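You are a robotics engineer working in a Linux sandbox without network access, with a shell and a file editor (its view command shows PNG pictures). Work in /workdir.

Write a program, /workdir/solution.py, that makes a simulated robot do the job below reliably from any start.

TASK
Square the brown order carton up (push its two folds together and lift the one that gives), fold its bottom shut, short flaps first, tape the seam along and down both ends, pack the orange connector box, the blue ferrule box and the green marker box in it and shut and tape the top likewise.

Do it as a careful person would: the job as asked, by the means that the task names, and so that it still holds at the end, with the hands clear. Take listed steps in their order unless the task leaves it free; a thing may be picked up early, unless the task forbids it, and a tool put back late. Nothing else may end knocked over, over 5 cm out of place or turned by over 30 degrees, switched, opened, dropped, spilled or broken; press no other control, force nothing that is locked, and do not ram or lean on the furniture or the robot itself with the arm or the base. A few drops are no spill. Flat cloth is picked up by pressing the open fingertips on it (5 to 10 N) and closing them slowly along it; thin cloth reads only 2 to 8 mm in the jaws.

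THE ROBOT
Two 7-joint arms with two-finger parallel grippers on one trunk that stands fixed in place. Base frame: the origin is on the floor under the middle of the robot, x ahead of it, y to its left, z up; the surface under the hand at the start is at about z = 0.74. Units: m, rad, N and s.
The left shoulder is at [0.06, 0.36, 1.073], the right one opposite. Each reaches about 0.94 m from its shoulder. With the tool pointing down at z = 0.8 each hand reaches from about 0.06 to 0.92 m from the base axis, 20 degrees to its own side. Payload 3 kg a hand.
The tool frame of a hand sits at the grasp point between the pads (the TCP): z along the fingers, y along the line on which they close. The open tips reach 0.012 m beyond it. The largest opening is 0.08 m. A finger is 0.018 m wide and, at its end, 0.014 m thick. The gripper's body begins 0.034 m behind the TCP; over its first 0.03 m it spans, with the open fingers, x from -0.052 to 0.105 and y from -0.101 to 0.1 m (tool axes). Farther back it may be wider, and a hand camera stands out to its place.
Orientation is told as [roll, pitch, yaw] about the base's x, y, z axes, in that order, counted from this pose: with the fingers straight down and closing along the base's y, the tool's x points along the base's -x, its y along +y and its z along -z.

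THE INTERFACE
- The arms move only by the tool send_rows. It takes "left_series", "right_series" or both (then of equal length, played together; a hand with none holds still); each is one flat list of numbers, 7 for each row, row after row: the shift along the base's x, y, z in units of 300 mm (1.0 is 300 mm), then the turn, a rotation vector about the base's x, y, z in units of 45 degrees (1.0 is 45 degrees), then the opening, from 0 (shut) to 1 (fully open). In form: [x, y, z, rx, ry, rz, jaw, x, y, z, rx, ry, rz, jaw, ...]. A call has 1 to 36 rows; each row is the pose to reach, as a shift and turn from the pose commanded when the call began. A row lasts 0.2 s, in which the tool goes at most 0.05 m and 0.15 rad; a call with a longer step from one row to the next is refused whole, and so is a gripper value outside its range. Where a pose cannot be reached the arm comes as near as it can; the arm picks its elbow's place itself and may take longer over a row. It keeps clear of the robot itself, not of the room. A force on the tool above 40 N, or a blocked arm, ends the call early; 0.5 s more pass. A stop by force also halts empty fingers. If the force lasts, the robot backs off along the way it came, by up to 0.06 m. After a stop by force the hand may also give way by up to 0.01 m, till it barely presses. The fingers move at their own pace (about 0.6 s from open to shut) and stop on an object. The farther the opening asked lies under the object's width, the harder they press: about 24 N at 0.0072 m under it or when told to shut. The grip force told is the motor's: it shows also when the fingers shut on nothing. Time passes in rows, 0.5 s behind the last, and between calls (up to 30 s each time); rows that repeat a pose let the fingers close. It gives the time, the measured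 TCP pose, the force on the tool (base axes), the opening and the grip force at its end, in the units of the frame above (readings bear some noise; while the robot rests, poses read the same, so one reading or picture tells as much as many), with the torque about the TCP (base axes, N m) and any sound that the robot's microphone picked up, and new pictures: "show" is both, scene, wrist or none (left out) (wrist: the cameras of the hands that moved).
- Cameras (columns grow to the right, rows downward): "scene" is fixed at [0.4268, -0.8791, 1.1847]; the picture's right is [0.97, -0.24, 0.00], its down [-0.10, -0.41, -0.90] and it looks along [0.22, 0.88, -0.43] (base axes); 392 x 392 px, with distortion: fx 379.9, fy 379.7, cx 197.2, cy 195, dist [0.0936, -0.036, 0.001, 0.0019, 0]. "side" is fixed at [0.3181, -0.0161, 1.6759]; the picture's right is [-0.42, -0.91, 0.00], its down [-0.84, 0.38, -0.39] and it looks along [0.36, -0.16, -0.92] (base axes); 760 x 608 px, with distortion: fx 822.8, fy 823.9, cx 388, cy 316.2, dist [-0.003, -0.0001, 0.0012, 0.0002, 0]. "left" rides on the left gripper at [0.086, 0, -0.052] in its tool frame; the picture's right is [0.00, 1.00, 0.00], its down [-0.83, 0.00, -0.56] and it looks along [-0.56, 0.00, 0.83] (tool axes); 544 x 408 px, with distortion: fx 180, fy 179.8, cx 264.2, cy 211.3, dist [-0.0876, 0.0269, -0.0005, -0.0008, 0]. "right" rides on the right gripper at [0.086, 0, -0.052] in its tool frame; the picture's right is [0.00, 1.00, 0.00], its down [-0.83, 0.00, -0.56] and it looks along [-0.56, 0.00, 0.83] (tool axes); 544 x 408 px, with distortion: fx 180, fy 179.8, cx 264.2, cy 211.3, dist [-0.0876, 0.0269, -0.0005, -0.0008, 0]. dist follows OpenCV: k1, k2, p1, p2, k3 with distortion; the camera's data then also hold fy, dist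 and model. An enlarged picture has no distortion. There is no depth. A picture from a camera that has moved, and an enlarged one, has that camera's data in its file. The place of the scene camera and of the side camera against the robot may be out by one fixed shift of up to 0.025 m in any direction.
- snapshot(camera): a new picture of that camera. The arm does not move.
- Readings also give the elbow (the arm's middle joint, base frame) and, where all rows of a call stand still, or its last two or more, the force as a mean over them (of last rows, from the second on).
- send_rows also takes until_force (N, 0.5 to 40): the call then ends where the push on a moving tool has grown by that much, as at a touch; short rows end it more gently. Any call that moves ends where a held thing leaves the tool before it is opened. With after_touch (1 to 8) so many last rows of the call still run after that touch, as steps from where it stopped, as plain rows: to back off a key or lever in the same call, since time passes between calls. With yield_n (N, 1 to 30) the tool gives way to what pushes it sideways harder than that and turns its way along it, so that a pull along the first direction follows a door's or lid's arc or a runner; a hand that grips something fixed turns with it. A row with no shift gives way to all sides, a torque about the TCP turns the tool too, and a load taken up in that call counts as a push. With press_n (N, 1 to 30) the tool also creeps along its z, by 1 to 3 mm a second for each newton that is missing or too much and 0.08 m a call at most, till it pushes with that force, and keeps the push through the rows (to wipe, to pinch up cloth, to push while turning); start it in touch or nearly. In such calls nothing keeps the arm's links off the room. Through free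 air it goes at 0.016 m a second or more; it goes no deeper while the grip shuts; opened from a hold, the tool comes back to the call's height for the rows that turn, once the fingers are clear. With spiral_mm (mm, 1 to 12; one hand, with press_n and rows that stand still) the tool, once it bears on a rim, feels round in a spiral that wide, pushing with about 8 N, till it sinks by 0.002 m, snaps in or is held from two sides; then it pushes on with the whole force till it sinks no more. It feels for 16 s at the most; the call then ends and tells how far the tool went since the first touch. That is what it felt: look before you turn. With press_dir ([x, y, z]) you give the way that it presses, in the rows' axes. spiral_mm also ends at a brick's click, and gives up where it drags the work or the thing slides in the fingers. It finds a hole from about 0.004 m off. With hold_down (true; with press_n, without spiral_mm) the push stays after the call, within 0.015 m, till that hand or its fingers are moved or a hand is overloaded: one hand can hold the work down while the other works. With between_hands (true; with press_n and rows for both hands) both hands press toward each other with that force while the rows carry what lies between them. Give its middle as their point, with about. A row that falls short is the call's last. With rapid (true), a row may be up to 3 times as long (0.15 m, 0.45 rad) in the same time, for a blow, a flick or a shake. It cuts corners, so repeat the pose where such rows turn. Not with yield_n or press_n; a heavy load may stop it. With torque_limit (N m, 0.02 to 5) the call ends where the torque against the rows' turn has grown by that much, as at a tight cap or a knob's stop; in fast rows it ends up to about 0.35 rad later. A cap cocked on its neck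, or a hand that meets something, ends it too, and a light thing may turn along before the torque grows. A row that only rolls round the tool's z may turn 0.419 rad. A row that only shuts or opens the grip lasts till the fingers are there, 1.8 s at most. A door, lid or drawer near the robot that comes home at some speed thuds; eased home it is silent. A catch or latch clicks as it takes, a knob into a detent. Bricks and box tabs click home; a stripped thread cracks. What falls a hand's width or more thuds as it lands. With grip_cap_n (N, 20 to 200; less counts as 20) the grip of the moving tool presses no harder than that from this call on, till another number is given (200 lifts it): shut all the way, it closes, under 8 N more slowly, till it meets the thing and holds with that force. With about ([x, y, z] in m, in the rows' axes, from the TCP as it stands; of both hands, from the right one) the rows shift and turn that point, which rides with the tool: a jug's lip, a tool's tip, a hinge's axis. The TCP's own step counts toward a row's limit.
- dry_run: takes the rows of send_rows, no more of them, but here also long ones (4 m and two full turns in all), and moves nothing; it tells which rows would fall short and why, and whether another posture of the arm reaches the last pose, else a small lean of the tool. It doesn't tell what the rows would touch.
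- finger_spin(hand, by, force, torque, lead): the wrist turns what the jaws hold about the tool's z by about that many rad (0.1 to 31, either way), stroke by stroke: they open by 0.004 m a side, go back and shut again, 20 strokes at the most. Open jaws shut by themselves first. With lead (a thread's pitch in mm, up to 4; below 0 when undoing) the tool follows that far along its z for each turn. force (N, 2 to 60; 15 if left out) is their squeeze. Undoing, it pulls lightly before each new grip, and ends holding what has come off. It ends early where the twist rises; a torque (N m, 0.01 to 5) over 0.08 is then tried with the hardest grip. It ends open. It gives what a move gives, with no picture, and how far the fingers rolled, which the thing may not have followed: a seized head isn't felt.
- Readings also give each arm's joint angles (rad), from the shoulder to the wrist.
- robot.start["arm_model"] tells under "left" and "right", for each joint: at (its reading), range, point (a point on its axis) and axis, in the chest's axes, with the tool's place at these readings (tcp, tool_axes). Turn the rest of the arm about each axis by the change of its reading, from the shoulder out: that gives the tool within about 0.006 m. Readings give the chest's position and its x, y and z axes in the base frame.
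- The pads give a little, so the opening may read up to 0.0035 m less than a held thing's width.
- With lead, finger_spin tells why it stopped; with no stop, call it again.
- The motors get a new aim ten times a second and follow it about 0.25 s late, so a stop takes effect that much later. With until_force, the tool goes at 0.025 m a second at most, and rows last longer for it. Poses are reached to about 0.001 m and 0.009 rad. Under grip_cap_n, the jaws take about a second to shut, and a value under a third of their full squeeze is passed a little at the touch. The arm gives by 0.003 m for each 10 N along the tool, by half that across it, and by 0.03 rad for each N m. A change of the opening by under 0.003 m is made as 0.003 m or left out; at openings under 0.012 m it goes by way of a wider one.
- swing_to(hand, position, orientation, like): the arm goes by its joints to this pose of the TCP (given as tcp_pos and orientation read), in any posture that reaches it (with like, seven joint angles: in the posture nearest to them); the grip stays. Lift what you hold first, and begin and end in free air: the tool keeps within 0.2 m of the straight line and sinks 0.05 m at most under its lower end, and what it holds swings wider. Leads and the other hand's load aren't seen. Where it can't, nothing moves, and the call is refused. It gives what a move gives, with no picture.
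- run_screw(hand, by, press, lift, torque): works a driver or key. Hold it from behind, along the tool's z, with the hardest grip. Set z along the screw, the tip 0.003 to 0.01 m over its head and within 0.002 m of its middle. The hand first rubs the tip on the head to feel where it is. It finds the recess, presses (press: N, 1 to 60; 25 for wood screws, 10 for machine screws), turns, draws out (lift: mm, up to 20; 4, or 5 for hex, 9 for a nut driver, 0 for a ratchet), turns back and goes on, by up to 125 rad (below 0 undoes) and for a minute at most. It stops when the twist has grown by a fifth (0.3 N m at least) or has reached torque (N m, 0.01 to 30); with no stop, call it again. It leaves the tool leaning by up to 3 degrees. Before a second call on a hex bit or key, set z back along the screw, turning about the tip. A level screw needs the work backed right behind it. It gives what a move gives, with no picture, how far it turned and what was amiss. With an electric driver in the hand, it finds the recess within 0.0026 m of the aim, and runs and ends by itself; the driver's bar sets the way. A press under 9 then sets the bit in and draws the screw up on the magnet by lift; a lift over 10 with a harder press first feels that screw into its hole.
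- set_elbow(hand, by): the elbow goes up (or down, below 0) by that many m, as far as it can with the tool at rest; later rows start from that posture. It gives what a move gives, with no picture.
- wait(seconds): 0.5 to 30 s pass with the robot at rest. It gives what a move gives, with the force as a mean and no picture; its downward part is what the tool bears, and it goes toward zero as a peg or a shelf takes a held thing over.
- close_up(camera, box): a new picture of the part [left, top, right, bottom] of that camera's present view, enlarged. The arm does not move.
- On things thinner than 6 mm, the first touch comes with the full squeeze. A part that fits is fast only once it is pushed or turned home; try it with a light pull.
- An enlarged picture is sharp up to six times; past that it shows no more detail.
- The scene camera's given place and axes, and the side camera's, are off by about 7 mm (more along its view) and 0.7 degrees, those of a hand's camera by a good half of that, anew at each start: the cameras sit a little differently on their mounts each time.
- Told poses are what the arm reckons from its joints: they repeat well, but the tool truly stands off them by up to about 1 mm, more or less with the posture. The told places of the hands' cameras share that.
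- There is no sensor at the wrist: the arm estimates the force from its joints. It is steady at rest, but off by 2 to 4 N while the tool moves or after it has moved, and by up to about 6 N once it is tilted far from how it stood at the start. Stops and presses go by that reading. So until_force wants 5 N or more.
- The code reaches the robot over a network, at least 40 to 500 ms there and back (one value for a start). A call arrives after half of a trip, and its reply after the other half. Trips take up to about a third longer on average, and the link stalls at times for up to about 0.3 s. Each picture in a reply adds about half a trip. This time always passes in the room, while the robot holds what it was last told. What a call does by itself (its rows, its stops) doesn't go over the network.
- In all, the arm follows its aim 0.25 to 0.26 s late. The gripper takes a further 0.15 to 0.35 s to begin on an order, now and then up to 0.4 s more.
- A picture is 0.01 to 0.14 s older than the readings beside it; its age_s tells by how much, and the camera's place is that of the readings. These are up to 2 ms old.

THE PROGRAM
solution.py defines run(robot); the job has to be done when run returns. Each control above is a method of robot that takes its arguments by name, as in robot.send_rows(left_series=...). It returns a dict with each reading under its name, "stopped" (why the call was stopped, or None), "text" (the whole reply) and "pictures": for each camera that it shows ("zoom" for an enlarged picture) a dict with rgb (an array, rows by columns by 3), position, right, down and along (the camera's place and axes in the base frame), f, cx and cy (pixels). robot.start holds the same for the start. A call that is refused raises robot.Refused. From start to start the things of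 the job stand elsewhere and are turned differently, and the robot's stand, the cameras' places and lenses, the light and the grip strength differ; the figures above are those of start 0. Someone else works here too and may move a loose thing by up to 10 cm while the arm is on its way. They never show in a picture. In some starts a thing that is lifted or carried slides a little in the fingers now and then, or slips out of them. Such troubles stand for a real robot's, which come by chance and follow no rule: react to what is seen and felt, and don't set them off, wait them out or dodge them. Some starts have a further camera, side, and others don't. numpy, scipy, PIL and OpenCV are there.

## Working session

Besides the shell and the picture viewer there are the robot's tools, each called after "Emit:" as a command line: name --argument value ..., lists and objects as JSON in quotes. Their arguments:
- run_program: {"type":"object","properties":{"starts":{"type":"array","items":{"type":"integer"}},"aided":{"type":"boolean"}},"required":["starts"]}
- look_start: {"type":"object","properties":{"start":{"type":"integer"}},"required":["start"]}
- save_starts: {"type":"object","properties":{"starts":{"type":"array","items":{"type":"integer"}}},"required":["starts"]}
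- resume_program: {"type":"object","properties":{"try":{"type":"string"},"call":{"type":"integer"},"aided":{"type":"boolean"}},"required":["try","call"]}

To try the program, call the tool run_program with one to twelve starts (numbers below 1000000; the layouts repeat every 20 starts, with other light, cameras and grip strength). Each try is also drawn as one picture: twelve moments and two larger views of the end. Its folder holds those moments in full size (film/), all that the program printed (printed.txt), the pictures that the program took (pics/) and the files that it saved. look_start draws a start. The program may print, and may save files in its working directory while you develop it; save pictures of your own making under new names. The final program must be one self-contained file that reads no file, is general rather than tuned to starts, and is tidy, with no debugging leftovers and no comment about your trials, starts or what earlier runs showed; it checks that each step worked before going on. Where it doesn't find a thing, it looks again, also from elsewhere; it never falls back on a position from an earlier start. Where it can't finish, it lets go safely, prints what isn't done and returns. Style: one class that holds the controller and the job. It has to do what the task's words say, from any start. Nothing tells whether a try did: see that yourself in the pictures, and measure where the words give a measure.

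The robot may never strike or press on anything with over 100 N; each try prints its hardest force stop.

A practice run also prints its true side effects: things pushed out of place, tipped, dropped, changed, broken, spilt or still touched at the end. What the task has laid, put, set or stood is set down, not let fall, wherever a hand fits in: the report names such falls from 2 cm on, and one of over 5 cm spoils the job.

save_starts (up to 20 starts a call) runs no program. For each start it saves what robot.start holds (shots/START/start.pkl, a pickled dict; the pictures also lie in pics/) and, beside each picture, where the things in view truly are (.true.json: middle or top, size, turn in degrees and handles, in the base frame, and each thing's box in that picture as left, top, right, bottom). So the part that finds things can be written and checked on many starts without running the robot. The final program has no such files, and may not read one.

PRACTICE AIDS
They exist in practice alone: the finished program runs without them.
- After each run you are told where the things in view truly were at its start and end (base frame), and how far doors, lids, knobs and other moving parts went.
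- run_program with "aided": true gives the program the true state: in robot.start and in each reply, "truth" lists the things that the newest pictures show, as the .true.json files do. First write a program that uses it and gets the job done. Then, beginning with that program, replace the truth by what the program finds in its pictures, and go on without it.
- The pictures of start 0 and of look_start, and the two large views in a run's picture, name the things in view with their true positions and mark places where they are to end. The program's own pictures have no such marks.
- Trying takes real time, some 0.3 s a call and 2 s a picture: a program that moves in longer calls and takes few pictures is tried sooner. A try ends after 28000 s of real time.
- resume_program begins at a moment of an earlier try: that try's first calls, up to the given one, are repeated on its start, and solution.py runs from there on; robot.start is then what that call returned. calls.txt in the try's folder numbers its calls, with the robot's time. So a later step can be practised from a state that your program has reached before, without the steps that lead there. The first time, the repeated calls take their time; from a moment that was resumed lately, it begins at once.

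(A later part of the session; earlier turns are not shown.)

```bash
cd /workdir; cat src/job.py
```

```text
    # ---------------------------------------------------------------- the small boxes

    def pick_box(self, name, lean, depth):
        """Takes a box across its width with the left hand, looking again on the way down to it."""
        for attempt in range(6):
            centre, heading = self.boxes[name]
            heading = wrap(heading + 75, 180) - 75
            self.move([to(centre + Z * max(0.13, self.aim['left'][0][2] - TABLE), upright(heading), 1), to(centre + Z * 0.13)])
            self.find_box(name)
            (centre, seen), (_, width, height) = self.boxes[name], self.sizes[name]
            grip, jaw = centre + Z * (height - depth), (width + (0.019 if attempt < 3 else 0.009)) / OPENING
            if np.linalg.norm(self.aim['left'][0] - centre - Z * 0.13) > 0.03:
                continue
            self.move([to(grip + Z * (depth + 0.028), leaning(-along(heading + wrap(seen - heading, 180)), lean, 1), jaw)])
            if self.reach('left', grip) and self.box_between_fingers(name):
                self.move([to(jaw=0)])
                if abs(self.width('left') - width) < 0.008:
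                    return grip
            self.move([to(jaw=jaw), to(grip + Z * 0.1)])
        raise RuntimeError('could not take the ' + name)

    def carry_box(self, name, path):
        """Leads the held box along a path and tells whether it stayed in the hand; if not, finds it."""
        try:
            self.move(path)
            return True
        except InterruptedError:
            below = self.aim['left'][0] * (1, 1, 0) + Z * TABLE
            self.move([to(below + Z * 0.3, jaw=1)])
            self.boxes[name] = below, self.boxes[name][1]
            self.find_box(name)
            return False

    def park_box(self, name):
        def room(place):
            return min(np.linalg.norm(place - centre) for other, (centre, _) in self.boxes.items() if other != name)

        grip = self.pick_box(name, 0, 0.011)
        place = next((place for place in PARKING if room(place) > 0.075), max(PARKING, key=room))
        goal = place + Z * (grip[2] - TABLE + 0.001)
        self.boxes[name] = place, -90
        return self.carry_box(name, [to(grip + Z * 0.05), to(goal + Z * 0.05, upright(-90)), to(goal + Z * 0.008),
                                     to(goal, pace=SLOW), to(jaw=0.88), to(goal + Z * 0.09)])

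    def clear_work_place(self):
        for name in sorted(BOXES, key=lambda name: np.linalg.norm(self.boxes[name][0] - PARKING[1])):
            self.repeat(partial(self.park_box, name), 'could not set the %s aside' % name)

    # ---------------------------------------------------------------- squaring up

    def lay_flat_carton(self):
        """Slides the flat carton before the robot, with the fold that gives to the right."""
        def press(inward, part, height, pace):
            spot = turn(Z, swing * part) @ inward
            return to(self.centre + (FLAT_PLACE - self.centre) * part - spot * reach + Z * (height + 0.012),
                      leaning(spot, 0), 0, pace)

        for _ in range(7):
            self.find_flat_carton()
            swing = wrap(-90 - self.heading)
            if abs(swing) < 4 and np.linalg.norm(self.centre - FLAT_PLACE) < 0.02:
                return
            swing = np.clip(swing, -50, 50)
            inward = along(-90 - swing / 2)
            reach = 1 / np.max(np.abs(turn(Z, -self.heading) @ inward)[:2] / (FLAT_HALF - 0.035))
            self.move_both(press, inward, (0, 0.09, FAST), (0, 0.02, FAST), (0, 0.007, CREEP),
                           (0.5, 0.007, EASY), (1, 0.007, EASY), (1, 0.06, FAST))
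            self.centre, self.heading = FLAT_PLACE, self.heading + swing
        raise RuntimeError('could not slide the flat carton into place')

    def square_up(self):
        """Pushes the folds together, lifts the one that gives and folds it past square to tire the creases."""
        self.lay_flat_carton()
        right = along(self.heading)
        floor = self.centre - right * 0.08    # middle of the wall that stays on the table

        def stop(place, height, lean, pace=FAST):
            return tip_at(floor + right * place + Z * height, leaning(right, lean), pace=pace)

        def fold(place, height, lean, pace=FAST):
            return tip_at(floor + right * place + Z * height, leaning(-right, lean), pace=pace)

        def lift(angle, bite, sag, lean, pace=SLOW):
            sin, cos = np.sin(np.radians(angle)), np.cos(np.radians(angle))
            return fold(0.11 + 0.16 * cos - bite, 0.003 + 0.16 * sin - sag, lean, pace)

        self.move([stop(-0.125, 0.06, 0), stop(-0.122, 0.015, 8), stop(-0.122, 0.0037, 8, CREEP),
                   stop(-0.105, 0.0037, 8, 0.003)],
                  [fold(0.285, 0.06, 0), fold(0.282, 0.015, 8), fold(0.282, 0.008, 8), fold(0.263, 0.008, 8)])
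        self.move([to()] * 5 + [stop(-0.108, 0.009, 20), stop(-0.11, 0.015, 33), to()],
                  [lift(8, 0.007, 0, 8), lift(15, 0.005, 0.001, 8), lift(25, 0.002, 0.002, 8), lift(35, 0, 0.003, 8),
                   lift(45, -0.002, 0.004, 8), lift(60, -0.003, 0.005, 0), lift(75, -0.004, 0.006, -8),
                   lift(88, -0.005, 0.006, -17)])
        self.move([stop(-0.2, 0.05, 30), stop(-0.25, 0.18, 10)])
        self.move(right=[*(lift(angle, -0.005, 0.005, -17, 0.012) for angle in (100, 115, 126)),
                         *(lift(angle, -0.012, 0.001, -17, EASY) for angle in (115, 100, 85)),
                         lift(70, -0.012, 0.001, -10, EASY), lift(60, -0.03, -0.04, 0, BRISK)])
        self.centre = floor + right * 0.01
        found = self.fit_carton(self.overlook(self.centre, 0.33), sleeve_model, (60,), (15,))
        return found is not None and found[0] > 45

    # ---------------------------------------------------------------- handling the carton

    def axes(self, height=0.0):
        """The carton's middle at a height, its long axis (away from the robot) and its short one (to the left)."""
        return self.centre + Z * height, along(self.heading), along(self.heading + 90)

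    @staticmethod
    def clamp(axis, inward, middle, half, roll, lean, pace=FAST):
        """A hand lying nearly level against a wall, rolled about the axis between the hands."""
        return tip_at(middle - inward * half, leaning(inward, lean, 1, turn(axis, roll) @ -Z), 1, pace)

    def level_hands(self, axis, middle):
        """Brings both hands, lying nearly level, to either side above a point."""
        for hand, side in zip(HANDS, (1, -1)):
            self.swing(hand, *self.clamp(axis, side * axis, middle + Z * 0.1, 0.19, 45, 65)[:2], LEVEL_HAND)

    def stand_up(self):
        """Squeezes the lying sleeve square and stands it on its top flaps."""
        right = along(self.heading)
        middle, goal = self.centre + Z * 0.09, FLAT_PLACE + (0.03, 0.06, 0.1315)
        shift, clamp = goal - middle, partial(self.clamp, right)
        self.level_hands(right, middle)
        self.move_both(clamp, right, (middle + Z * 0.01, 0.16, 45, 77),
                       (middle, 0.14, 45, 77, EASY), (middle, 0.11, 45, 77, CREEP))
        self.carry(middle, [to(Z * 0.04, pace=EASY), to(Z * 0.08, turn(right, -30), pace=0.02),
                            to(shift / 2 + Z * 0.06, turn(right, -60), pace=0.02),
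                            to(shift + Z * 0.02, turn(right, -90), pace=0.02), to(shift + Z * 0.004, pace=SLOW)], 15)
        self.move_both(clamp, right, (goal, 0.109, -45, 77, 0.003), (goal, 0.122, -45, 77, CREEP),
                       (goal, 0.17, -45, 77), (goal + Z * 0.12, 0.2, -45, 50))
        self.centre, self.heading = on_table((*goal[:2], self.heading + 180))
        self.height = FLAP + DEPTH + 0.0055
        self.find_carton(0, 0)

    def turn_by_flap(self):
        """Takes the carton by its near long flap, which still stands up, and turns it to the work place."""
        def flap(part, rise, pace):
            heading = self.heading + (WORK_HEADING - self.heading) * part
            centre = self.centre + (WORK_PLACE - self.centre) * part
            return to(centre + along(heading + 90) * HALF_SHORT + Z * (self.height + FLAP - 0.022 + rise),
                      upright(heading - 180), pace=pace)

        self.move([to(*flap(0, 0.06, FAST)[:2], 0.6), flap(0, 0, BRISK), to(jaw=0)], [to(REST)])
        turned = self.width('left') > 0.001
        with suppress(InterruptedError):
            if turned:
                self.move([flap(0, 0.003, FAST), *(flap(part, 0.003, EASY) for part in (0.25, 0.5, 0.75, 1)), flap(1, 0, FAST)])
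        self.move([to(jaw=0.6), to(self.aim['left'][0] + Z * 0.06)])
        if turned:
            position, rotation, _ = self.aim['left']
            self.heading = np.degrees(np.arctan2(rotation[1, 0], rotation[0, 0]))
            self.centre = position * (1, 1, 0) + Z * TABLE - along(self.heading + 90) * HALF_SHORT
        self.find_carton(0, 0)
        return np.linalg.norm(self.centre - WORK_PLACE) < 0.035 and abs(self.heading - WORK_HEADING) < 12

    def shift(self):
        """Cages two opposite corners in the open fingers and slides the carton toward the work place and heading."""
        swing = WORK_HEADING - self.heading
        if np.linalg.norm(self.centre - WORK_PLACE) < 0.02 and abs(swing) < 7:
            return True
        swing /= 1 + abs(swing) // 105
        half = np.array([HALF_LONG, HALF_SHORT, 0]) + BOARD / 2

        def cage(signs, part, gap, rise, pace):
            rotation = turn(Z, self.heading + swing * part)
            corner = self.centre + (WORK_PLACE - self.centre) * part + rotation @ (signs * half)
            inward = -rotation @ signs / np.sqrt(2)
            return to(corner + inward * (0.031 - gap) + Z * (self.height - 0.014 + rise), leaning(inward, 0), 1, pace)

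        corners = [np.array([x, y, 0]) for x in (1, -1) for y in (1, -1)]
        leftmost = max(corners, key=lambda signs: Y @ turn(Z, self.heading + swing / 2) @ (signs * half))
        self.move_both(cage, leftmost, (0, 0.016, 0.1, FAST), (0, 0.016, 0, BRISK), (0, 0.001, 0, CREEP),
                       *((part, 0.001, 0, EASY) for part in np.arange(1, 7) / 6), (1, 0.012, 0, SLOW), (1, 0.016, 0.1, FAST))
        self.centre, self.heading = WORK_PLACE, self.heading + swing
        self.find_carton(*self.flaps[:2])
        return False

    def turn_over(self):
        """Rolls the carton onto its far end and on onto its taped bottom."""
        middle, ahead, left = self.axes(0.125)
        right, clamp = -left, partial(self.clamp, -left)

        def roll(middle, goal):
            shift = goal - middle
            self.carry(middle, [to(Z * 0.03, pace=EASY), to(Z * 0.055, turn(right, -30), pace=0.02),
                                to(shift / 2 + Z * 0.058, turn(right, -60), pace=0.02),
                                to(shift + Z * 0.02, turn(right, -90), pace=0.02),
                                to(shift + Z * 0.004, pace=SLOW)], 12)

        self.level_hands(right, middle)
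        self.move_both(clamp, right, (middle, 0.13, 45, 77),
                       (middle, 0.1, 45, 77, EASY), (middle, 0.081, 45, 77, CREEP))
        on_end = PACK_PLACE + Z * 0.1145
        roll(middle, on_end)
        middle, goal = on_end - ahead * 0.012 + Z * 0.015, PACK_PLACE + Z * 0.071 + ahead * 0.015
        self.move_both(clamp, right, (on_end, 0.08, -45, 77, 0.003), (on_end, 0.1, -45, 77, CREEP))
        self.adopt_pose(HANDS)
        self.move_both(clamp, right, (on_end + Z * 0.02, 0.11, -45, 77), (middle + Z * 0.02, 0.11, 22, 77),
                       (middle + Z * 0.02, 0.11, 90, 77), (middle, 0.1, 90, 77, EASY), (middle, 0.081, 90, 77, CREEP))
        roll(middle, goal)
        self.move_both(clamp, right, (goal, 0.08, 0, 77, 0.003), (goal, 0.1, 0, 77, CREEP), (goal, 0.13, 0, 77),
                       (goal + Z * 0.18, 0.19, -30, 50))
        self.centre, self.height = PACK_PLACE, DEPTH + 0.008
        self.find_carton(0, 0)

    # ---------------------------------------------------------------- the flaps

    def long_flap(self, inward, angle, radius, pace=SLOW):
        """A waypoint with both fingertips on the outside of a long flap."""
        hinge, rotation = self.centre + Z * (self.height - 0.0045) - inward * HALF_SHORT, leaning(inward, 40)
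        return to(on_flap(hinge, inward, angle, radius, 0.0135) - rotation[:, 2] * 0.003, rotation, 1, pace)

    def press_long_flaps(self, *approach):
        """Creases both long flaps down; they spring back half way."""
        self.move_both(self.long_flap, -self.axes()[2], *approach, (75, 0.055), (90, 0.055), (90, 0.055),
                       (60, 0.056, 0.02), (30, 0.06, 0.02), (0, 0.13, FAST))
        self.find_carton(90, 43)
        if min(self.flaps[::2]) < 50 or min(self.flaps[1::2]) < 20:
            raise RuntimeError('the flaps do not stay folded')

    def fold_bottom(self):
        """Folds the short flaps in, so far that they stay down, and then the long flaps over them."""
        def short_flap(inward, angle, radius, lean=12, pace=SLOW):
            fingers = leaning(inward, lean)[:, 2]
            tip = on_flap(self.centre + Z * (self.height - 0.0085) - inward * HALF_LONG, inward, angle, radius, 0.01)
            return to(tip + leaning(inward, lean)[:, 0] * 0.047 - fingers * 0.004,
                      frame(fingers, np.cross(inward, Z)), 1, pace)

        self.move_both(short_flap, -self.axes()[1], (-30, 0.11, 12, FAST), (-15, 0.06, 12, BRISK), (0, 0.06),
                       (30, 0.058), (60, 0.05), (90, 0.045), (110, 0.042), (130, 0.04, 6), (150, 0.037, 3),
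                       (160, 0.035, 0), (168, 0.035, 0), (140, 0.035, 3, EASY), (100, 0.04, 8, EASY),
                       (70, 0.04, 12, EASY), (30, 0.05, 12, BRISK), (0, 0.12, 12, FAST))
        self.press_long_flaps((-15, 0.17, FAST), (-40, 0.12, FAST), (-20, 0.06, BRISK), (0, 0.06), (20, 0.06), (40, 0.058), (60, 0.056))

    def spread_top(self):
        """Bends the top flaps outward, so that a hand gets down to the carton's floor."""
        def inside(half, inward, angle, radius, gap=0.0125, pace=SLOW):
            hinge = self.centre + Z * (self.height - 0.006) - inward * half
            return to(on_flap(hinge, inward, angle, radius, -gap), leaning(inward, 22), 1, pace)

        way = [(0, 0.13, 0.028, FAST), (0, 0.066, 0.028, BRISK), (0, 0.066), (-20, 0.065), (-45, 0.06), (-70, 0.058),
               (-92, 0.058), (-60, 0.06, 0.0125, 0.02), (-30, 0.08, 0.0125, BRISK), (0, 0.15, 0.0125, FAST)]
        _, ahead, left = self.axes()
        self.move_both(partial(inside, HALF_SHORT), -left, *way)
        self.move_both(partial(inside, HALF_LONG), -ahead, *way)
        self.find_carton(-44, -44)
        return max(self.flaps) < -25

    def fold_top(self):
        """Folds the short flaps in and holds them there while the first long flap comes over them."""
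        def short_flap(inward, angle, radius, pace=SLOW):
            hinge = self.centre + Z * (self.height - 0.008) - inward * HALF_LONG
            rotation = leaning(inward, 25, -np.sign(inward[0]))
            return to(on_flap(hinge, inward, angle, radius, 0.0135) - rotation[:, 2] * 0.003, rotation, 1, pace)

        self.move_both(short_flap, -self.axes()[1], (-35, 0.15, FAST), (-52, 0.11, FAST), (-55, 0.075, EASY), (-40, 0.066),
                       (-20, 0.062), (0, 0.06), (30, 0.058), (60, 0.052), (90, 0.047), (118, 0.045),
                       (90, 0.047, EASY), (50, 0.055, EASY), (10, 0.08, BRISK), (-10, 0.15, FAST))
        self.find_carton(56, -44)
        if min(self.flaps[::2]) < 30:
            raise RuntimeError('the short flaps do not stay folded')
        top, _, left = self.axes(self.height)
        hold = top + left * 0.04
        reach = [(-50, 0.15, FAST), (-75, 0.11, FAST)]
        rise = [(-72, 0.062, EASY), (-45, 0.06), (-20, 0.06), (0, 0.06), (20, 0.06), (40, 0.058), (60, 0.056), (72, 0.055)]
        self.move([to(hold + Z * 0.14, frame(-Z, left), 1), to(hold + Z * 0.07), to(hold + Z * 0.006, pace=SLOW)],
                  [self.long_flap(left, *setting) for setting in reach])
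        self.move(right=[self.long_flap(left, *setting) for setting in rise])
        self.move([to(hold + left * 0.015 + Z * 0.1, pace=BRISK), *(self.long_flap(-left, *setting) for setting in reach + rise)])
        self.press_long_flaps()

    # ---------------------------------------------------------------- packing

    def pack_box(self, name, lean, place, height):
        """Sets a box on the carton's floor; the hand leans to clear the end walls."""
        floor, ahead, left = self.axes()
        offset = self.boxes[name][0] - floor
        if abs(offset @ ahead) < HALF_LONG and abs(offset @ left) < HALF_SHORT:
            print('the %s slipped out of the fingers into the carton' % name)
            return True
        grip = self.pick_box(name, 17, 0.002)
        goal = floor + ahead * place + left * 0.005 + Z * (height + self.sizes[name][2] - BOXES[name][2])
        hold = turn(left, -lean) @ leaning(left, 17, 1)
        return self.carry_box(name, [
            to(grip + Z * 0.05), to(grip * (1, 1, 0) + Z * (TABLE + 0.21)), to(goal + Z * 0.16, hold), to(goal + Z * 0.03),
            to(goal + Z * 0.01, pace=SLOW), to(goal, pace=CREEP), *[to(jaw=self.sizes[name][1] / OPENING + 0.11)] * 5,
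            to(goal - hold[:, 2] * 0.02, pace=EASY), to(goal + Z * 0.2)])

    def pack(self):
        self.repeat(self.spread_top, 'the top flaps do not stay spread')
        self.move(right=[to(REST, upright())])
        for name, *setting in PACKING:
            self.repeat(partial(self.pack_box, name, *setting), 'could not pack the ' + name)
        missing = set(BOXES) - self.boxes_inside(self.find_carton(-44, -44))
        if missing:
            raise RuntimeError('not in the carton: ' + ', '.join(missing))

    # ---------------------------------------------------------------- the tape gun

    def over_gun(self):
        """Looks at the gun from above its handle; tells whether the hand is over it."""
        centre, heading = self.gun
        self.move(right=[to(centre + turn(Z, heading) @ GUN_GRIP + Z * 0.2, upright(heading), 1)])
        self.find_gun()
        return np.linalg.norm(self.gun[0] - centre) < 0.03 and abs(wrap(self.gun[1] - heading)) < 30

    def take_gun(self):
        """Takes the gun by its handle with the right hand; tells whether it has it."""
        if not self.over_gun():
            return False
        (centre, heading), side = self.gun, self.gun_side
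        grip = centre + turn(Z, heading) @ (GUN_GRIP * (1, side, 1)) + Z * GUN_HALF_WIDTH
        self.move(right=[to(grip + Z * 0.055, upright(heading), 0.6)])
        if self.reach('right', grip):
            self.move(right=[to(jaw=0)])
            if abs(self.width('right') - HANDLE_WIDTH) < 0.004:
                self.gun_home = self.gun_home or self.gun
                self.gun_in_hand = GUN_GRIP * (1, 1, side), turn(X, 90 - 90 * side) @ GUN_HOLD
                return True
        self.move(right=[to(jaw=0.6), to(grip + Z * 0.1)])
        return False

    def gun_at(self, roller, rotation, pace=FAST):
        """A waypoint that brings the gun's roller to a point, with the gun's axes as given."""
        grip, hold = self.gun_in_hand
        return to(roller + rotation @ (grip - ROLLER), rotation @ hold, pace=pace)

    def on_seam(self, place, height, pitch, pace=FAST, aside=0.0):
        """The roller by the seam: `place` counts toward the robot, and at pitch 90 the nose is down."""
        top, ahead, left = self.axes(self.height)
        nose = turn(left, -pitch) @ -ahead
        return self.gun_at(top - ahead * place - left * aside + Z * height, frame(-left, nose), pace)

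    def lay_gun_down(self, hand, centre, heading):
        rotation = turn(Z, heading)
        roller = centre + rotation @ ROLLER + Z * GUN_HALF_WIDTH
        self.move(**{hand: [self.gun_at(roller + (-0.06, 0, 0.1), rotation), self.gun_at(roller + Z * 0.03, rotation),
                            self.gun_at(roller + Z * 0.002, rotation, 0.012), to(jaw=0.6), self.gun_at(roller + Z * 0.12, rotation)]})
        self.gun = centre, heading

    def turn_gun_over(self):
        """Passes the gun, held from its wrong face, to the left hand, which lays it down the right way up."""
        hanging, roller = frame(Y, -Z), np.array([0.42, -0.12, 0.92])
        self.move(right=[self.gun_at(roller - Y * 0.08, hanging), self.gun_at(roller, hanging)])
        self.gun_in_hand = GUN_GRIP - X * 0.033, GUN_HOLD
        grip, rotation, *_ = self.gun_at(roller, hanging)
        self.move([to(grip + (0, 0.25, 0.05), rotation, 0.8), to(grip + Y * 0.06), to(grip, pace=EASY), to(jaw=0)])
        if abs(self.width('left') - HANDLE_WIDTH) > 0.004:
            raise RuntimeError('could not pass the tape gun on')
        self.move(right=[*[to(jaw=0.8)] * 5, to(self.aim['right'][0] - Y * 0.1, pace=BRISK), to(REST + (-0.05, -0.25, 0), upright())])
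        self.lay_gun_down('left', np.array([0.42, -0.24, TABLE]), -90)
        self.move([to(self.aim['left'][0] + Z * 0.22), to(REST * (1, -1, 1), upright())])

    def gun_is_home(self):
        """Tells whether the gun lies as it was found; if not, sets about bringing it there."""
        self.repeat(self.over_gun, 'the tape gun keeps moving')
        (centre, heading), home = self.gun, self.gun_home
        if self.gun_side > 0 and np.linalg.norm(centre - home[0]) < 0.025 and abs(wrap(heading - home[1])) < 15:
            return True
        self.repeat(self.take_gun, 'could not take the tape gun')
        with self.minding_gun():
            self.move(right=[to(self.aim['right'][0] + Z * 0.08, pace=BRISK)])
            if self.gun_side > 0:
                self.lay_gun_down('right', *home)
            else:
                self.turn_gun_over()
        return False

    @contextmanager
    def minding_gun(self):
        """If the gun slips out of a hand, takes both hands clear and looks where it fell."""
        try:
            yield
        except InterruptedError:
            below = self.aim['right'][0] * (1, 1, 0) + Z * TABLE
            self.move([to(self.aim['left'][0] + Z * 0.12, jaw=1), to(REST * (1, -1, 1))],
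                      [to(self.aim['right'][0] + (0, -0.08, 0.08), jaw=1), to(REST, upright())])
            self.gun = below, self.gun[1]
            self.find_gun()

    # ---------------------------------------------------------------- taping

    def hold_flaps(self):
        """The left hand presses both long flaps down at the far end, a finger on each."""
        top, ahead, _ = self.axes(self.height)
        self.swing('left', top + ahead * 0.098 + Z * 0.17, leaning(-ahead, 45), ELBOW_OUT)
        self.move([to(top + ahead * 0.098 + Z * height, None, jaw, pace) for height, jaw, pace in (
            (0.058, 1, FAST), (0.032, 0.85, SLOW), (0.017, 0.7, SLOW), (0.008, 0.6, CREEP))])

    def roller_on_seam(self):
        """Where the roller is, as place and height in the terms of on_seam."""
        top, ahead, _ = self.axes(self.height)
        (position, rotation, _), (grip, hold) = self.aim['right'], self.gun_in_hand
        roller = position + rotation @ hold.T @ (ROLLER - grip)
        return (top - roller) @ ahead, (roller - top)[2]

    def tape_along(self):
        """Rolls tape on from beyond the seam's middle to its near end."""
        lifted, seam, at_first = self.aim['right'][0] + Z * 0.05, self.on_seam, self.handle_in_fingers()
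        self.move(right=[to(lifted, pace=BRISK), to(np.array([0.4, min(lifted[1] + 0.1, -0.25), TABLE + 0.15])),
                         seam(0.05, 0.045, 115, aside=0.15), seam(0.02, 0.04, 112)])
        rise, tip = self.handle_in_fingers() - at_first
        self.gun_in_hand = GUN_GRIP - turn(Y, -tip) @ Z * rise, turn(Y, -tip) @ GUN_HOLD
        self.move(right=[seam(-0.025, 0.03, 112, BRISK), seam(-0.025, 0.021, 112, SLOW)])
        self.move(right=[to()] * 6 + [seam(0.005, 0.021, 97, SLOW), seam(EDGE - 0.009, 0.021, 97, SLOW)],
                  press_n=11, press_dir=[0, 0, -1])
        self.gun_in_hand[0][0] -= self.roller_on_seam()[1] - ROLLER_RADIUS

    def tape_down(self):
        """Leads the tape round the edge and down the near wall while the left hand backs the far one, and cuts it."""
        top, ahead, _ = self.axes(self.height)
        seam = self.on_seam

        def back(gap, height, pace):
            return tip_at(top + ahead * (EDGE + gap) + Z * height, leaning(-ahead, 45), pace=pace)

        def corner(angle, radius):
            sin, cos = np.sin(np.radians(angle)), np.cos(np.radians(angle))
            return seam(EDGE + radius * sin, radius * cos, 97 + 69 * angle / 90, CREEP)

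        self.move([to(), back(-0.02, 0.025, EASY), back(0.014, 0.012, EASY), back(0.012, -0.024, EASY),
                   back(0.001, -0.024, CREEP)],
                  [corner(0, 0.013), corner(30, 0.014), corner(60, 0.015), corner(90, 0.016)])
        self.adopt_pose(['right'])
        self.move(right=[seam(EDGE + 0.015, -0.006, 166, CREEP)])
        self.move(right=[to()] * 5 + [seam(EDGE + 0.015, -LEG, 166, 0.004), to()],
                  press_n=13, press_dir=[float(number) for number in ahead])
        wall = self.roller_on_seam()[0] + 0.003
        for last in (129, 121, 113):
            self.move(right=[*(seam(wall, -LEG, last + more) for more in (16, 8, 0)), to()])
            if 'snap' in self.heard:
                break
        self.move([back(0.015, -0.024, EASY), back(0.015, 0.1, FAST)],
                  [seam(0.15, -LEG, 130, EASY), seam(0.15, 0.01, 105), seam(0.08, 0.02, 120, aside=0.17)])
        self.adopt_pose(HANDS)

    def tape_near_half(self):
        """Lays one strip and puts the gun back; tells whether the strip shows on the seam and the wall."""
        self.repeat(self.shift, 'could not slide the carton into place', 6)
        self.move(right=[to(REST)])
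        self.hold_flaps()
        self.repeat(self.take_gun, 'could not take the tape gun')
        with self.minding_gun():
            self.tape_along()
            self.tape_down()
            self.lay_gun_down('right', *self.gun_home)
        self.repeat(self.gun_is_home, 'could not put the tape gun back', 5)
        self.move(right=[to(REST, upright())])
        return self.near_half_taped(self.find_carton(90, 90, back=0.08)[1:])

    def tape(self):
        """One strip toward each end, with a half turn of the carton between them; they overlap in the middle."""
        for half_turn in (0, 180):
            self.heading += half_turn
            self.repeat(self.tape_near_half, 'the tape does not stick', 3)

    # ---------------------------------------------------------------- the whole job

    @staticmethod
    def repeat(step, complaint, tries=4):
        """Repeats a step till it tells that it has worked."""
        if not any(step() for _ in range(tries)):
            raise RuntimeError(complaint)

    def erect(self):
        self.survey()
        self.clear_work_place()
        self.repeat(self.square_up, 'the carton does not open')
        self.stand_up()
        self.repeat(self.turn_by_flap, 'could not turn the carton to the work place')

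    def let_go(self):
        """Sets down what the hands hold and takes them clear."""
        for hand in reversed(HANDS):
            with suppress(*self.failures):
                self.adopt_pose([hand])
                if self.width(hand) > 0.015 and self.reading[hand + '_grasp_force'] > 10:
                    if hand == 'right':
                        self.move(right=[to(self.aim[hand][0] + Z * 0.05, pace=EASY)])
                        self.lay_gun_down(hand, *self.gun_home)
                    else:
                        self.reach(hand, self.aim[hand][0] * (1, 1, 0) + Z * (TABLE + 0.02))
            with suppress(*self.failures):
                position, rotation, _ = self.aim[hand]
                clear = position - rotation[:, 2] * 0.04
                self.move(**{hand: [*[to(jaw=1)] * 4, to(clear, pace=EASY), to(clear + Z * max(0.0, 1.1 - clear[2]), pace=BRISK)]})

    def run(self):
        steps = [('square the carton up', self.erect), ('fold the bottom', self.fold_bottom), ('tape the bottom', self.tape),
                 ('turn the carton over', self.turn_over), ('pack the boxes', self.pack),
                 ('fold the top', self.fold_top), ('tape the top', self.tape)]
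        for index, (_, step) in enumerate(steps):
            try:
                step()
            except self.failures as trouble:
                self.let_go()
                print('Stopped: %s. Not done: %s.' % (trouble, ', '.join(name for name, _ in steps[index:])))
                return
        print('The carton is packed and taped.')


def run(robot):
    CartonPacker(robot).run()
```

```bash
cd /workdir; cat src/truth.py; echo ------; cat dev/replay.py; echo ------; cat dev/mock.py; echo -----; cat lgs; echo ----; cat vw; echo ---; cat dev/vv.py; echo ---; cat dev/tv.py
```

```text
import os, sys, pickle, time
np.set_printoptions(precision=4, suppress=True, linewidth=170)
MOCK = '/mock/' in os.getcwd()
def print(*a):
    import builtins
    with open('log.txt', 'a') as f: builtins.print(*a, file=f)
def where():
    f = sys._getframe(2); out = []
    while f and len(out) < 2:
        n = f.f_code.co_name
        if n not in ('move', 'move_both', 'carry', 'send', 'run', '<listcomp>', '<genexpr>'): out.append(n)
        f = f.f_back
    return '<'.join(out)
class Dev(CartonPacker):
    def __init__(s, robot):
        s.truth = {}; s.k = 0; s.t0 = time.time(); os.makedirs('views', exist_ok=True)
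        super().__init__(robot); s.note(robot.start)
    def note(s, r):
        for t in r.get('truth') or []: s.truth[t['name'].replace('brown order ', '')] = dict(t, n=s.robot.i)
        return r
    def send(s, series, **kw):
        aim = dict(s.aim); s.robot.label = where()
        try: super().send(series, **kw)
        finally:
            r = s.note(s.reading); o = '#%d t%.0f %s' % (s.robot.i, r['t'], where())
            for h in series:
                e = (s.pose(h)[0] - aim[h][0]) * 1000
                o += ' |%s p%s' % (h[0], np.round(s.pose(h)[0], 3))
                if np.abs(e).max() > 1.2 and 'between_hands' not in kw: o += ' e%s' % np.round(e, 1)
                if np.abs(r[h + '_contact_force']).max() > 4.5: o += ' F%s' % np.round(r[h + '_contact_force'], 0)
                if r[h + '_grasp_force'] > 5: o += ' w%.1f g%.0f M%s' % (r[h + '_grip_width'] * 1000, r[h + '_grasp_force'], np.round(r[h + '_moment'], 1))
            print(o, *[l[:150] for l in r['text'].split('\n') if l.startswith('heard') or 'out of reach' in l], (r['stopped'] or '')[:110])
    def picture(s, hand):
        return s.note(s.robot.snapshot(camera=hand))['pictures'][hand]
    def fresh(s, names, since):
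        for c in ('scene', 'side', 'left', 'right'):
            if MOCK or all(s.truth.get(k, {'n': -9})['n'] >= since for k in names): return
            if c in s.robot.start['pictures']: s.note(s.robot.snapshot(camera=c))
    def keep(s, kind, pics, guess):
        s.k += 1; pickle.dump((kind, pics, guess, s.truth, s.reading), open('views/%02d_%s.pkl' % (s.k, kind.replace(' ', '_')), 'wb'))
    def thing(s, name, z):
        t = s.truth[name]; return np.array([*t['centre'][:2], z]), t['yaw']
    def flat(s):
        t = s.truth['carton back wall']; p = np.array([*t['centre'][:2], TABLE]); a = t['axis']; yaw = np.degrees(np.arctan2(a[0], -a[1]))
        s.centre, s.heading = p - along(yaw) * .08, yaw
    def fit_all(s, pics):
        s.truth.setdefault('blue tape gun', dict(centre=[.55, -.52, .77], yaw=15, tilt=0, n=0))
        s.truth.setdefault('carton back wall', dict(centre=[.574, .005, .74], axis=[-.17, -.99, 0], n=0))
        s.keep('all', pics, None); s.flat(); s.boxes = {n: s.thing(n, TABLE) for n in BOXES}; s.gun = s.thing('blue tape gun', TABLE + GUN_HALF_WIDTH)
    def fit_box(s, name, pics):
        if MOCK: return s.boxes[name]
        s.fresh([name], s.robot.i); s.keep(name, pics, s.boxes[name]); print('   ', name, s.truth[name]['centre'], s.truth[name]['yaw'], s.truth[name]['tilt']); return s.thing(name, TABLE)
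    def fit_gun(s, pics):
        if MOCK: return s.gun
        n = 'blue tape gun'; s.fresh([n], s.robot.i); s.keep('gun', pics, s.gun); print('    gun', s.truth[n]['centre'], s.truth[n]['yaw'], s.truth[n]['tilt'])
        if s.truth[n]['tilt'] > 20 or s.truth[n]['centre'][2] > .78: s.robot.snapshot(camera='scene'); raise RuntimeError('gun lies badly')
        return s.thing(n, TABLE + GUN_HALF_WIDTH)
    def fit_flat(s, pics):
        if MOCK: return
        s.fresh(['carton back wall'], s.robot.i - 1); s.keep('flat', pics, (s.centre, s.heading)); s.flat(); print('    flat', s.centre, s.heading)
    def fit_carton(s, shape, pics):
        if MOCK:
            if shape != 'lying': s.heading = wrap(s.heading - 45, 180) + 45
            return
        W = ['carton %s wall' % k for k in ('left', 'right', 'back')]
        s.fresh(W, s.robot.i - 1); s.keep(shape, pics, (s.centre, s.heading, s.height))
        l, r = (np.array(s.truth[k]['centre']) for k in W[:2]); g = s.centre, s.heading
        s.centre = (l + r) / 2 * (1, 1, 0) + Z * TABLE; h = np.degrees(np.arctan2(*(r - l)[1::-1]))
        s.heading = h if shape == 'lying' else wrap(h - 45, 180) + 45
        print('   ', shape, s.centre[:2], '%.1f' % s.heading, 'd', np.round((s.centre - g[0])[:2] * 1000), '%.1f' % wrap(s.heading - g[1], 180), 'z %.3f %.3f' % (l[2], r[2]),
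              ' '.join('%s=%.0f' % (''.join(w[0] if w != 'back' else 'k' for w in n.split()[1:]), t['now']) for n, t in sorted(s.truth.items()) if 'now' in t and 'kw' != n))
        if 'shut' in shape: s.robot.snapshot(camera='scene')
    def take_gun(s):
        super().take_gun(); s.keep('held', [s.picture('right')], s.gun)
    def find_held_gun(s):
        s.keep('hover', [s.picture('right')], s.gun)
def run(robot):
    Dev(robot).run()
------

import os as _os, pickle as _pk, time as _tm
class _Rec:
    """Development only: records every reply; with RESUME it feeds the recorded ones back first."""
    def __init__(s,robot):
        s.rb=robot; s.Refused=robot.Refused; s.i=0; s.upto=0
        _os.makedirs('rep',exist_ok=True)
        if RESUME:
            s.src='/workdir/runs/'+RESUME[0]+'/rep/'; s.upto=RESUME[1]
            s.start=s.old(0)
        else:
            s.start=robot.start; s.put(0,('start',robot.start))
    def old(s,i):
        f=_os.path.realpath(s.src+'%d.pkl'%i); _os.symlink(f,'rep/%d.pkl'%i)
        s.name,r=_pk.load(open(f,'rb'))
        if isinstance(r,dict) and 'left_tcp_pos' in r: s.rd=r
        return r
    def put(s,i,r): _pk.dump(r,open('rep/%d.pkl'%i,'wb'))
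    def __getattr__(s,name):
        def call(**kw):
            s.i+=1
            if s.i<=s.upto:
                r=s.old(s.i)
                if s.name!=name: raise RuntimeError('replay out of step at %d: %s vs %s'%(s.i,s.name,name))
                if s.i==s.upto:
                    print('======== live from here',s.i)
                    if hasattr(type(s.rb),'load'): s.rb.load(s.rd); s.rb.n=s.i
            else:
                try: r=getattr(s.rb,name)(**kw)
                except s.Refused as e: r=('refused',str(e))
                s.put(s.i,(name,r))
            if isinstance(r,tuple): raise s.Refused(r[1])
            return r
        return call
_run=run
def run(robot):
    try: _run(_Rec(robot))
    except Exception:
        import traceback; print('Traceback',traceback.format_exc()[-700:])
------
"""Kinematics-only stand-in: catches crashes, joint limits and near misses before a real try."""
import warnings; warnings.simplefilter("ignore")
import sys,os,json,glob,runpy,shutil,copy
sys.path.insert(0,'/workdir/dev')
from kin import *
TABLE=.74
LEAF={17:(.723,-.205,-90),9:(.777,-.247,-83),3:(.786,-.177,-101),16:(.8,-.28,-90),13:(.823,-.071,-95),10:(.857,-.126,-85)}
def leafd(P,L):
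    Q=(P-A(L[0],L[1],TABLE))@rz(L[2]+90); x=np.abs(Q[:,0]); h=Q[:,2]
    t=np.clip(((x-.096)*-.096+h*.265)/(.096**2+.265**2),0,1); d=np.hypot(x-(.096-.096*t),h-.265*t)
    ins=(x<.096-.362*h); d=np.where(ins,-d,d); b=np.abs(Q[:,1])-.21
    return np.where((d>0)&(b>0),np.hypot(d,b),np.maximum(d,b))
def spheres(h,q,gun):
    p,R,P,AX=ARM[h].fk(q); T=lambda *a:p+R@A(*a); g=lambda *a:p+R@R0@(A(*a)-A(-.042,-.017,0))
    S=[(P[3]+(P[4]-P[3])*t,.065,'fore') for t in(0,.3,.6)]+[(P[4],.06,'wr'),(P[4]+AX[5]*.07,.055,'wr+'),(P[4]-AX[5]*.07,.055,'wr-'),(T(0,0,-.26),.05,'l7'),(T(0,0,-.2),.05,'l7'),(T(0,0,-.14),.046,'fl')]
    S+=[(T(0,y,z),.024,'body') for y in(-.08,-.03,.03,.08) for z in(-.058,-.09)]+[(T(.1,0,-.062),.014,'cam'),(T(0,.047,0),.009,'tip'),(T(0,-.047,0),.009,'tip')]
    if gun: S+=[(g(.033,.01,0),.053,'roll'),(g(-.14,-.017,0),.02,'tail'),(g(-.1,-.017,0),.02,'tail'),(g(.14,-.05,0),.025,'nose'),(g(.14,0,0),.025,'nose')]
    return np.array([s[0] for s in S]),np.array([s[1] for s in S]),[s[2] for s in S]
ALL={}
class Refused(Exception): pass
class Mock:
    Refused=Refused
    def __init__(s,n):
        s.start=pickle.load(open('/workdir/shots/%d/start.pkl'%(n%20),'rb')); s.lay=n%20
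        th={}
        for f in glob.glob('/workdir/shots/%d/pics/*.true.json'%(n%20)):
            for t in json.load(open(f))['things']: th[t['name']]=t
        s.start['truth']=list(th.values()); s.load(s.start); s.pics=s.start['pictures']; s.n=0
    def load(s,r):
        s.r={k:copy.copy(v) for k,v in r.items() if k not in('pictures','truth')}
        s.q={h:np.array(r[h+'_joint angles']) for h in ARM}
        s.pose={h:(np.array(r[h+'_tcp_pos']),Rot.from_euler('xyz',r[h+'_orientation']).as_matrix()@R0) for h in ARM}
    def out(s,dt=0,pics={}):
        s.r['t']+=dt; s.r['text']='heard: rip snap'; s.r['stopped']=None; s.n+=1
        for h in ARM:
            p,R=s.pose[h]; s.r[h+'_tcp_pos']=list(p); s.r[h+'_orientation']=list(Rot.from_matrix(R@R0.T).as_euler('xyz')); s.r[h+'_joint angles']=list(s.q[h])
        return dict(s.r,pictures=pics)
    def label(s):
        f=sys._getframe(2); out=[]
        while f and len(out)<2:
            n=f.f_code.co_name
            if n not in('move','move_both','carry','send','run','call','<module>'): out.append(n)
            f=f.f_back
        return '<'.join(out)
    def send_rows(s,**kw):
        ser={h:np.array(kw[h+'_series']).reshape(-1,7) for h in ARM if h+'_series' in kw}; n=len(next(iter(ser.values())))
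        assert n<=36,'too many rows'; base=dict(s.pose); W={}; lab=s.label()
        def bad(k,v,lim,*info):
            if v<lim and v<W.get(k,(9,))[0]: W[k]=(v,)+info
        for i in range(n):
            for h,rows in ser.items():
                r=rows[i]; dR=Rot.from_rotvec(r[3:6]*np.pi/4).as_matrix(); p=base[h][0]+r[:3]*.3; R=dR@base[h][1]
                if 'about' in kw: M=base['right'][0]+kw['about']; p=M+r[:3]*.3+dR@(base[h][0]-M)
                assert np.linalg.norm(p-s.pose[h][0])<.0501 and np.linalg.norm(rv(R@s.pose[h][1].T))<.1501 and 0<=r[6]<=1,'row too long'
                s.q[h],e=ARM[h].ik(p,R,s.q[h],ns=.1); s.pose[h]=(p,R); s.r[h+"_grip_width"]=r[6]*.08 if r[6] else(.049 if h=='left' else .022)
                bad(h+' margin',ARM[h].margin(s.q[h]) if e<1e-3 else -e,.12,i,s.q[h].round(1),p.round(2))
            S={h:spheres(h,s.q[h],h=='right' and s.r['right_grip_width']==.022 and 'flat' not in lab) for h in ARM}
            for h in ser:
                P,r,nm=S[h]
                for k,L in LEAF.items():
                    if k==s.lay or not any(w in lab for w in('survey','flat','box','gun','clear')) and 'tape_' not in lab or ('tape_' in lab and P[-1,1]>-.1):
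                        d=leafd(P,L)-r; bad(h+' leaf',d.min(),.025,i,k,nm[d.argmin()])
                d=np.where([k in('tip','roll','nose','tail') for k in nm],9,P[:,2]-r-TABLE); bad(h+' table',d.min(),.008,i,nm[d.argmin()])
                d=np.hypot(P[:,0]+.05,P[:,1])-.025-r; bad(h+' mast',d.min(),.03,i,nm[d.argmin()])
                bad(h+' elbow',ARM[h].fk(s.q[h])[2][3][2]-1,.17,i,s.q[h].round(1))
            D=np.linalg.norm(S['left'][0][:,None]-S['right'][0][None],axis=2)-S['left'][1][:,None]-S['right'][1][None]; a,b=np.unravel_index(D.argmin(),D.shape)
            bad('spheres',D.min(),.03,i,S['left'][2][a],S['right'][2][b])
            g=gap(s.q['left'],s.q['right']); bad('arms',g[0],.03,i,*g[1:])
        for k,w in W.items():
            key=(lab.split('<')[0],k)
            if w[0]<ALL.get(key,(9,))[0]: ALL[key]=(w[0],'L%d #%d row %s'%(s.lay,s.n+1,' '.join(map(str,w[1:]))))
        if os.environ.get('V') and os.environ['V'] in lab: sys.stdout.write('#%d %s %s\n'%(s.n+1,lab,' '.join(h[0]+str(s.q[h].round(1)) for h in ser)))
        return s.out(n*.2+.8)
    def swing_to(s,hand,position,orientation,like=None):
        R=Rot.from_euler('xyz',orientation).as_matrix()@R0; p=np.array(position)
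        q,e=ARM[hand].ik(p,R,np.array(like) if like else s.q[hand],it=100,ns=0)
        for _ in range(15 if like else 0): q,e=ARM[hand].ik(p,R,q+.4*(np.array(like)-q))
        s.swings=getattr(s,'swings',0)+1; q0=s.q[hand]; s.q[hand]=q; s.pose[hand]=(p,R)
        if os.environ.get('V') and os.environ['V'] in s.label(): sys.stdout.write('#%d swing %s %s %s\n'%(s.n+1,hand,q0.round(1),q.round(1)))
        if e>1e-3: sys.stdout.write('MOCK swing fails\n')
        return s.out(3)
    def set_elbow(s,**kw): return s.out(2)
    def wait(s,seconds): return s.out(seconds)
    def pic(s,c):
        p=dict(s.pics.get(c,s.pics['scene']))
        if c in ARM:
            t,R=s.pose[c]; p.update(position=t+R@CAM,right=R[:,1],down=R@A(-.83,0,-.56),along=R@CAMDIR)
        return p
    def snapshot(s,camera): return s.out(.3,{camera:s.pic(camera)})
    def close_up(s,camera,box): return s.out(.3,{'zoom':s.pic(camera)})
for n in map(int,sys.argv[1:]):
    d='/tmp/mock/0_start%d'%n; shutil.rmtree(d,ignore_errors=True); os.makedirs(d); os.chdir(d)
    m=Mock(n); runpy.run_path('/workdir/solution.py')['run'](m); t=open('log.txt').read() if os.path.exists('log.txt') else ''
    sys.stdout.write('mock %d: calls %d, t %.0f swings %d %s\n'%(n,m.n,m.r['t'],getattr(m,'swings',0),t[t.index('Traceback'):] if 'Traceback' in t else '')); shutil.rmtree('rep'); shutil.rmtree('views',ignore_errors=True)
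for k,v in ALL.items(): sys.stdout.write(' '.join(('%s %s %.3f %s'%(*k,*v)).split())+'\n')
-----
#!/bin/bash
d=$(ls -d /workdir/runs/$(ls /workdir/runs | tail -1 | cut -d_ -f1)_start${S:-*})
for x in $d; do echo $x; awk '/======== live/{n=0;delete a} {a[n++]=$0} END{for(i=0;i<n;i++)print a[i]}' $x/log.txt | sed 's/e\[0. 0. 0.\]//g; s/w0.0[78].. g.//g; s/kw=[0-9]*//; s/rw=[0-9]*//; s/[a-z]*=-\?0 //g; s/  */ /g; s/\[ /[/g; s/ \]/]/g; s/ t[0-9]*\/[0-9]*//' | sed "${M:-s/ M\[[^]]*\]//g}" | cut -c1-${1:-200} | tail -${2:-200}; done
----
#!/bin/bash
# vw cols w h glob...
n=$(ls /workdir/runs | tail -1 | cut -d_ -f1); rm -f /workdir/v.png; c=$1;w=$2;h=$3; shift 3; python3 /workdir/m.py /workdir/v.png $c $w $h $(for d in /workdir/runs/${n}_start${S:-*}; do for g in "$@"; do ls $d/$g 2>/dev/null; done; done)
---
import sys,pickle,glob,numpy as np,cv2
# vv.py out cols scale file[:idx[:l,t,r,b]]...
out,cols,sc=sys.argv[1],int(sys.argv[2]),float(sys.argv[3]); ims=[]
for a in sys.argv[4:]:
    f,*o=a.split(':')
    for g in sorted(glob.glob(f)):
        P=pickle.load(open(g,'rb'))[1]
        for i,p in enumerate(P):
            if o and o[0] and int(o[0])!=i: continue
            im=p['rgb'][...,::-1]
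            if len(o)>1: l,t,r,b=map(int,o[1].split(',')); im=im[t:b,l:r]
            im=cv2.resize(np.ascontiguousarray(im),None,fx=sc,fy=sc,interpolation=cv2.INTER_CUBIC if sc>1 else cv2.INTER_AREA)
            cv2.putText(im,g.split('start')[1].replace('/views/',' ')[:-4]+' %d'%i,(2,12),0,.42,(0,255,255),1); ims.append(im)
h,w=max(i.shape[0] for i in ims),max(i.shape[1] for i in ims); R=-(-len(ims)//cols); S=np.zeros((R*h,cols*w,3),np.uint8)
for k,i in enumerate(ims): S[k//cols*h:k//cols*h+i.shape[0],k%cols*w:k%cols*w+i.shape[1]]=i
cv2.imwrite(out,S)
---
import sys,glob,pickle,time,re
exec(open('/workdir/src/head.py').read()+open('/workdir/src/see.py').read())
np.set_printoptions(precision=1,suppress=True,linewidth=200)
def load(pat):
    for f in sorted(glob.glob('/workdir/runs/'+pat)):
        kind,pics,guess,truth,reading=pickle.load(open(f,'rb')); yield f.split('runs/')[1].replace('_start',':').replace('/views/',' ')[:-4],kind,pics,guess,truth,reading
def overlay(pics,views,parts,tag='',crop=True):
    out=[]
    for p,v in zip(pics,views):
        K=np.array([[p['f'],0,p['cx']],[0,p['fy'],p['cy']],[0,0,1]]); im=cv2.undistort(p['rgb'],K,np.array(p['dist'],float))[:v['light'].shape[0],:,::-1]
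        im=cv2.resize(np.ascontiguousarray(im),None,fx=2,fy=2,interpolation=cv2.INTER_CUBIC)
        for c,pts in parts: cv2.polylines(im,[cv2.convexHull(np.round((project(v,pts)*2+.5)*16).astype(np.int32))],True,(0,255,0),1,cv2.LINE_AA,4)
        if crop:
            P=np.clip(np.vstack([project(v,q) for _,q in parts])*2,0,im.shape[1::-1]); l,t=np.maximum(P.min(0)-25,0).astype(int); r,b=(P.max(0)+25).astype(int); im=np.ascontiguousarray(im[t:b,l:r])
        cv2.putText(im,tag,(2,12),0,.45,(0,255,255),1); out.append(im)
    return out
def sheet(ims,cols,w,h,out='/workdir/v.png'):
    S=np.zeros((-(-len(ims)//cols)*h,cols*w,3),np.uint8)
    for k,i in enumerate(ims):
        if i.ndim==2: i=cv2.cvtColor((np.clip(i,0,1)*255).astype(np.uint8),cv2.COLOR_GRAY2BGR)
        s=min(w/i.shape[1],h/i.shape[0]); i=cv2.resize(i,(int(i.shape[1]*s),int(i.shape[0]*s)),interpolation=cv2.INTER_AREA); S[k//cols*h:k//cols*h+i.shape[0],k%cols*w:k%cols*w+i.shape[1]]=i
    cv2.imwrite(out,S)
def tflat(T):
    t=T['carton back wall']; a=t['axis']; yaw=np.degrees(np.arctan2(a[0],-a[1])); return np.array([*(np.array(t['centre'])-along(yaw)*.08)[:2],yaw])
def tthing(T,n): return np.array([*T[n]['centre'][:2],T[n]['yaw']])
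def err(p,t,period=360): return np.array([*(p[:2]-t[:2])*1000,wrap(p[2]-t[2],period)])
SH={'bottom open':(0,0),'bottom folded':(95,43),'bottom shut':(90,90),'top open':(0,0),'top spread':(-44,-44),'top shorts in':(56,-44),'top folded':(90,41),'top shut':(90,90)}
def tcart(T,shape):
    l,r=(np.array(T['carton %s wall'%k]['centre']) for k in('left','right')); h=np.degrees(np.arctan2(*(r-l)[1::-1]))
    return np.array([*((l+r)/2)[:2],h if shape=='lying' else wrap(h-45,180)+45])
REF={k.split('start')[1]:v for k,v in pickle.load(open('/workdir/dev/ref.pkl','rb')).items()}
def views_of(kind,pics,E): return [make_view(p,E[6*h:6*h+6]) for p,h in zip(pics,[1] if kind in('gun','held','hover') else [0,1]*4)]
def sq(x): return ' '.join(str(x).split())
def evaluate(run,E):
    out={}
    for tag,kind,pics,guess,T,r in list(load(run+'/views/*'))[:24]:
        if kind in('all','held','hover','bottom shorts in'): continue
        V=views_of(kind,pics,E); g=(*guess[0][:2],guess[1])
        if kind in BOXES:
            if r['left_tcp_pos'][2]<.8: continue
            p,q=locate(V,box_model(kind,BOXES[kind]),guess[0],.12); t=tthing(T,kind); k='box'
        elif kind=='gun': p,q=locate(V,gun_model(),guess[0],.12); t=tthing(T,'blue tape gun'); k=kind
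        elif kind=='flat': continue
        elif kind=='lying': p,q=fit(V,lambda x,y,h,a: placed(sleeve_model(a),x,y,h),(*g,60),(*SPREADS,8)); t=tcart(T,kind); k=kind
        else:
            H=guess[2]; p,q=fit(V,lambda x,y,h,s: placed(carton_model(H,s,*SH[kind]*2),x,y,h),(*g,-10*(kind=='bottom open')),(*SPREADS,8)); t=tcart(T,kind); k='carton'
        out.setdefault(k,[]).append([*err(p,t,180),q*10])
    return sq(' '.join('%s %s'%(k,np.mean(v,0)) for k,v in out.items()))
```

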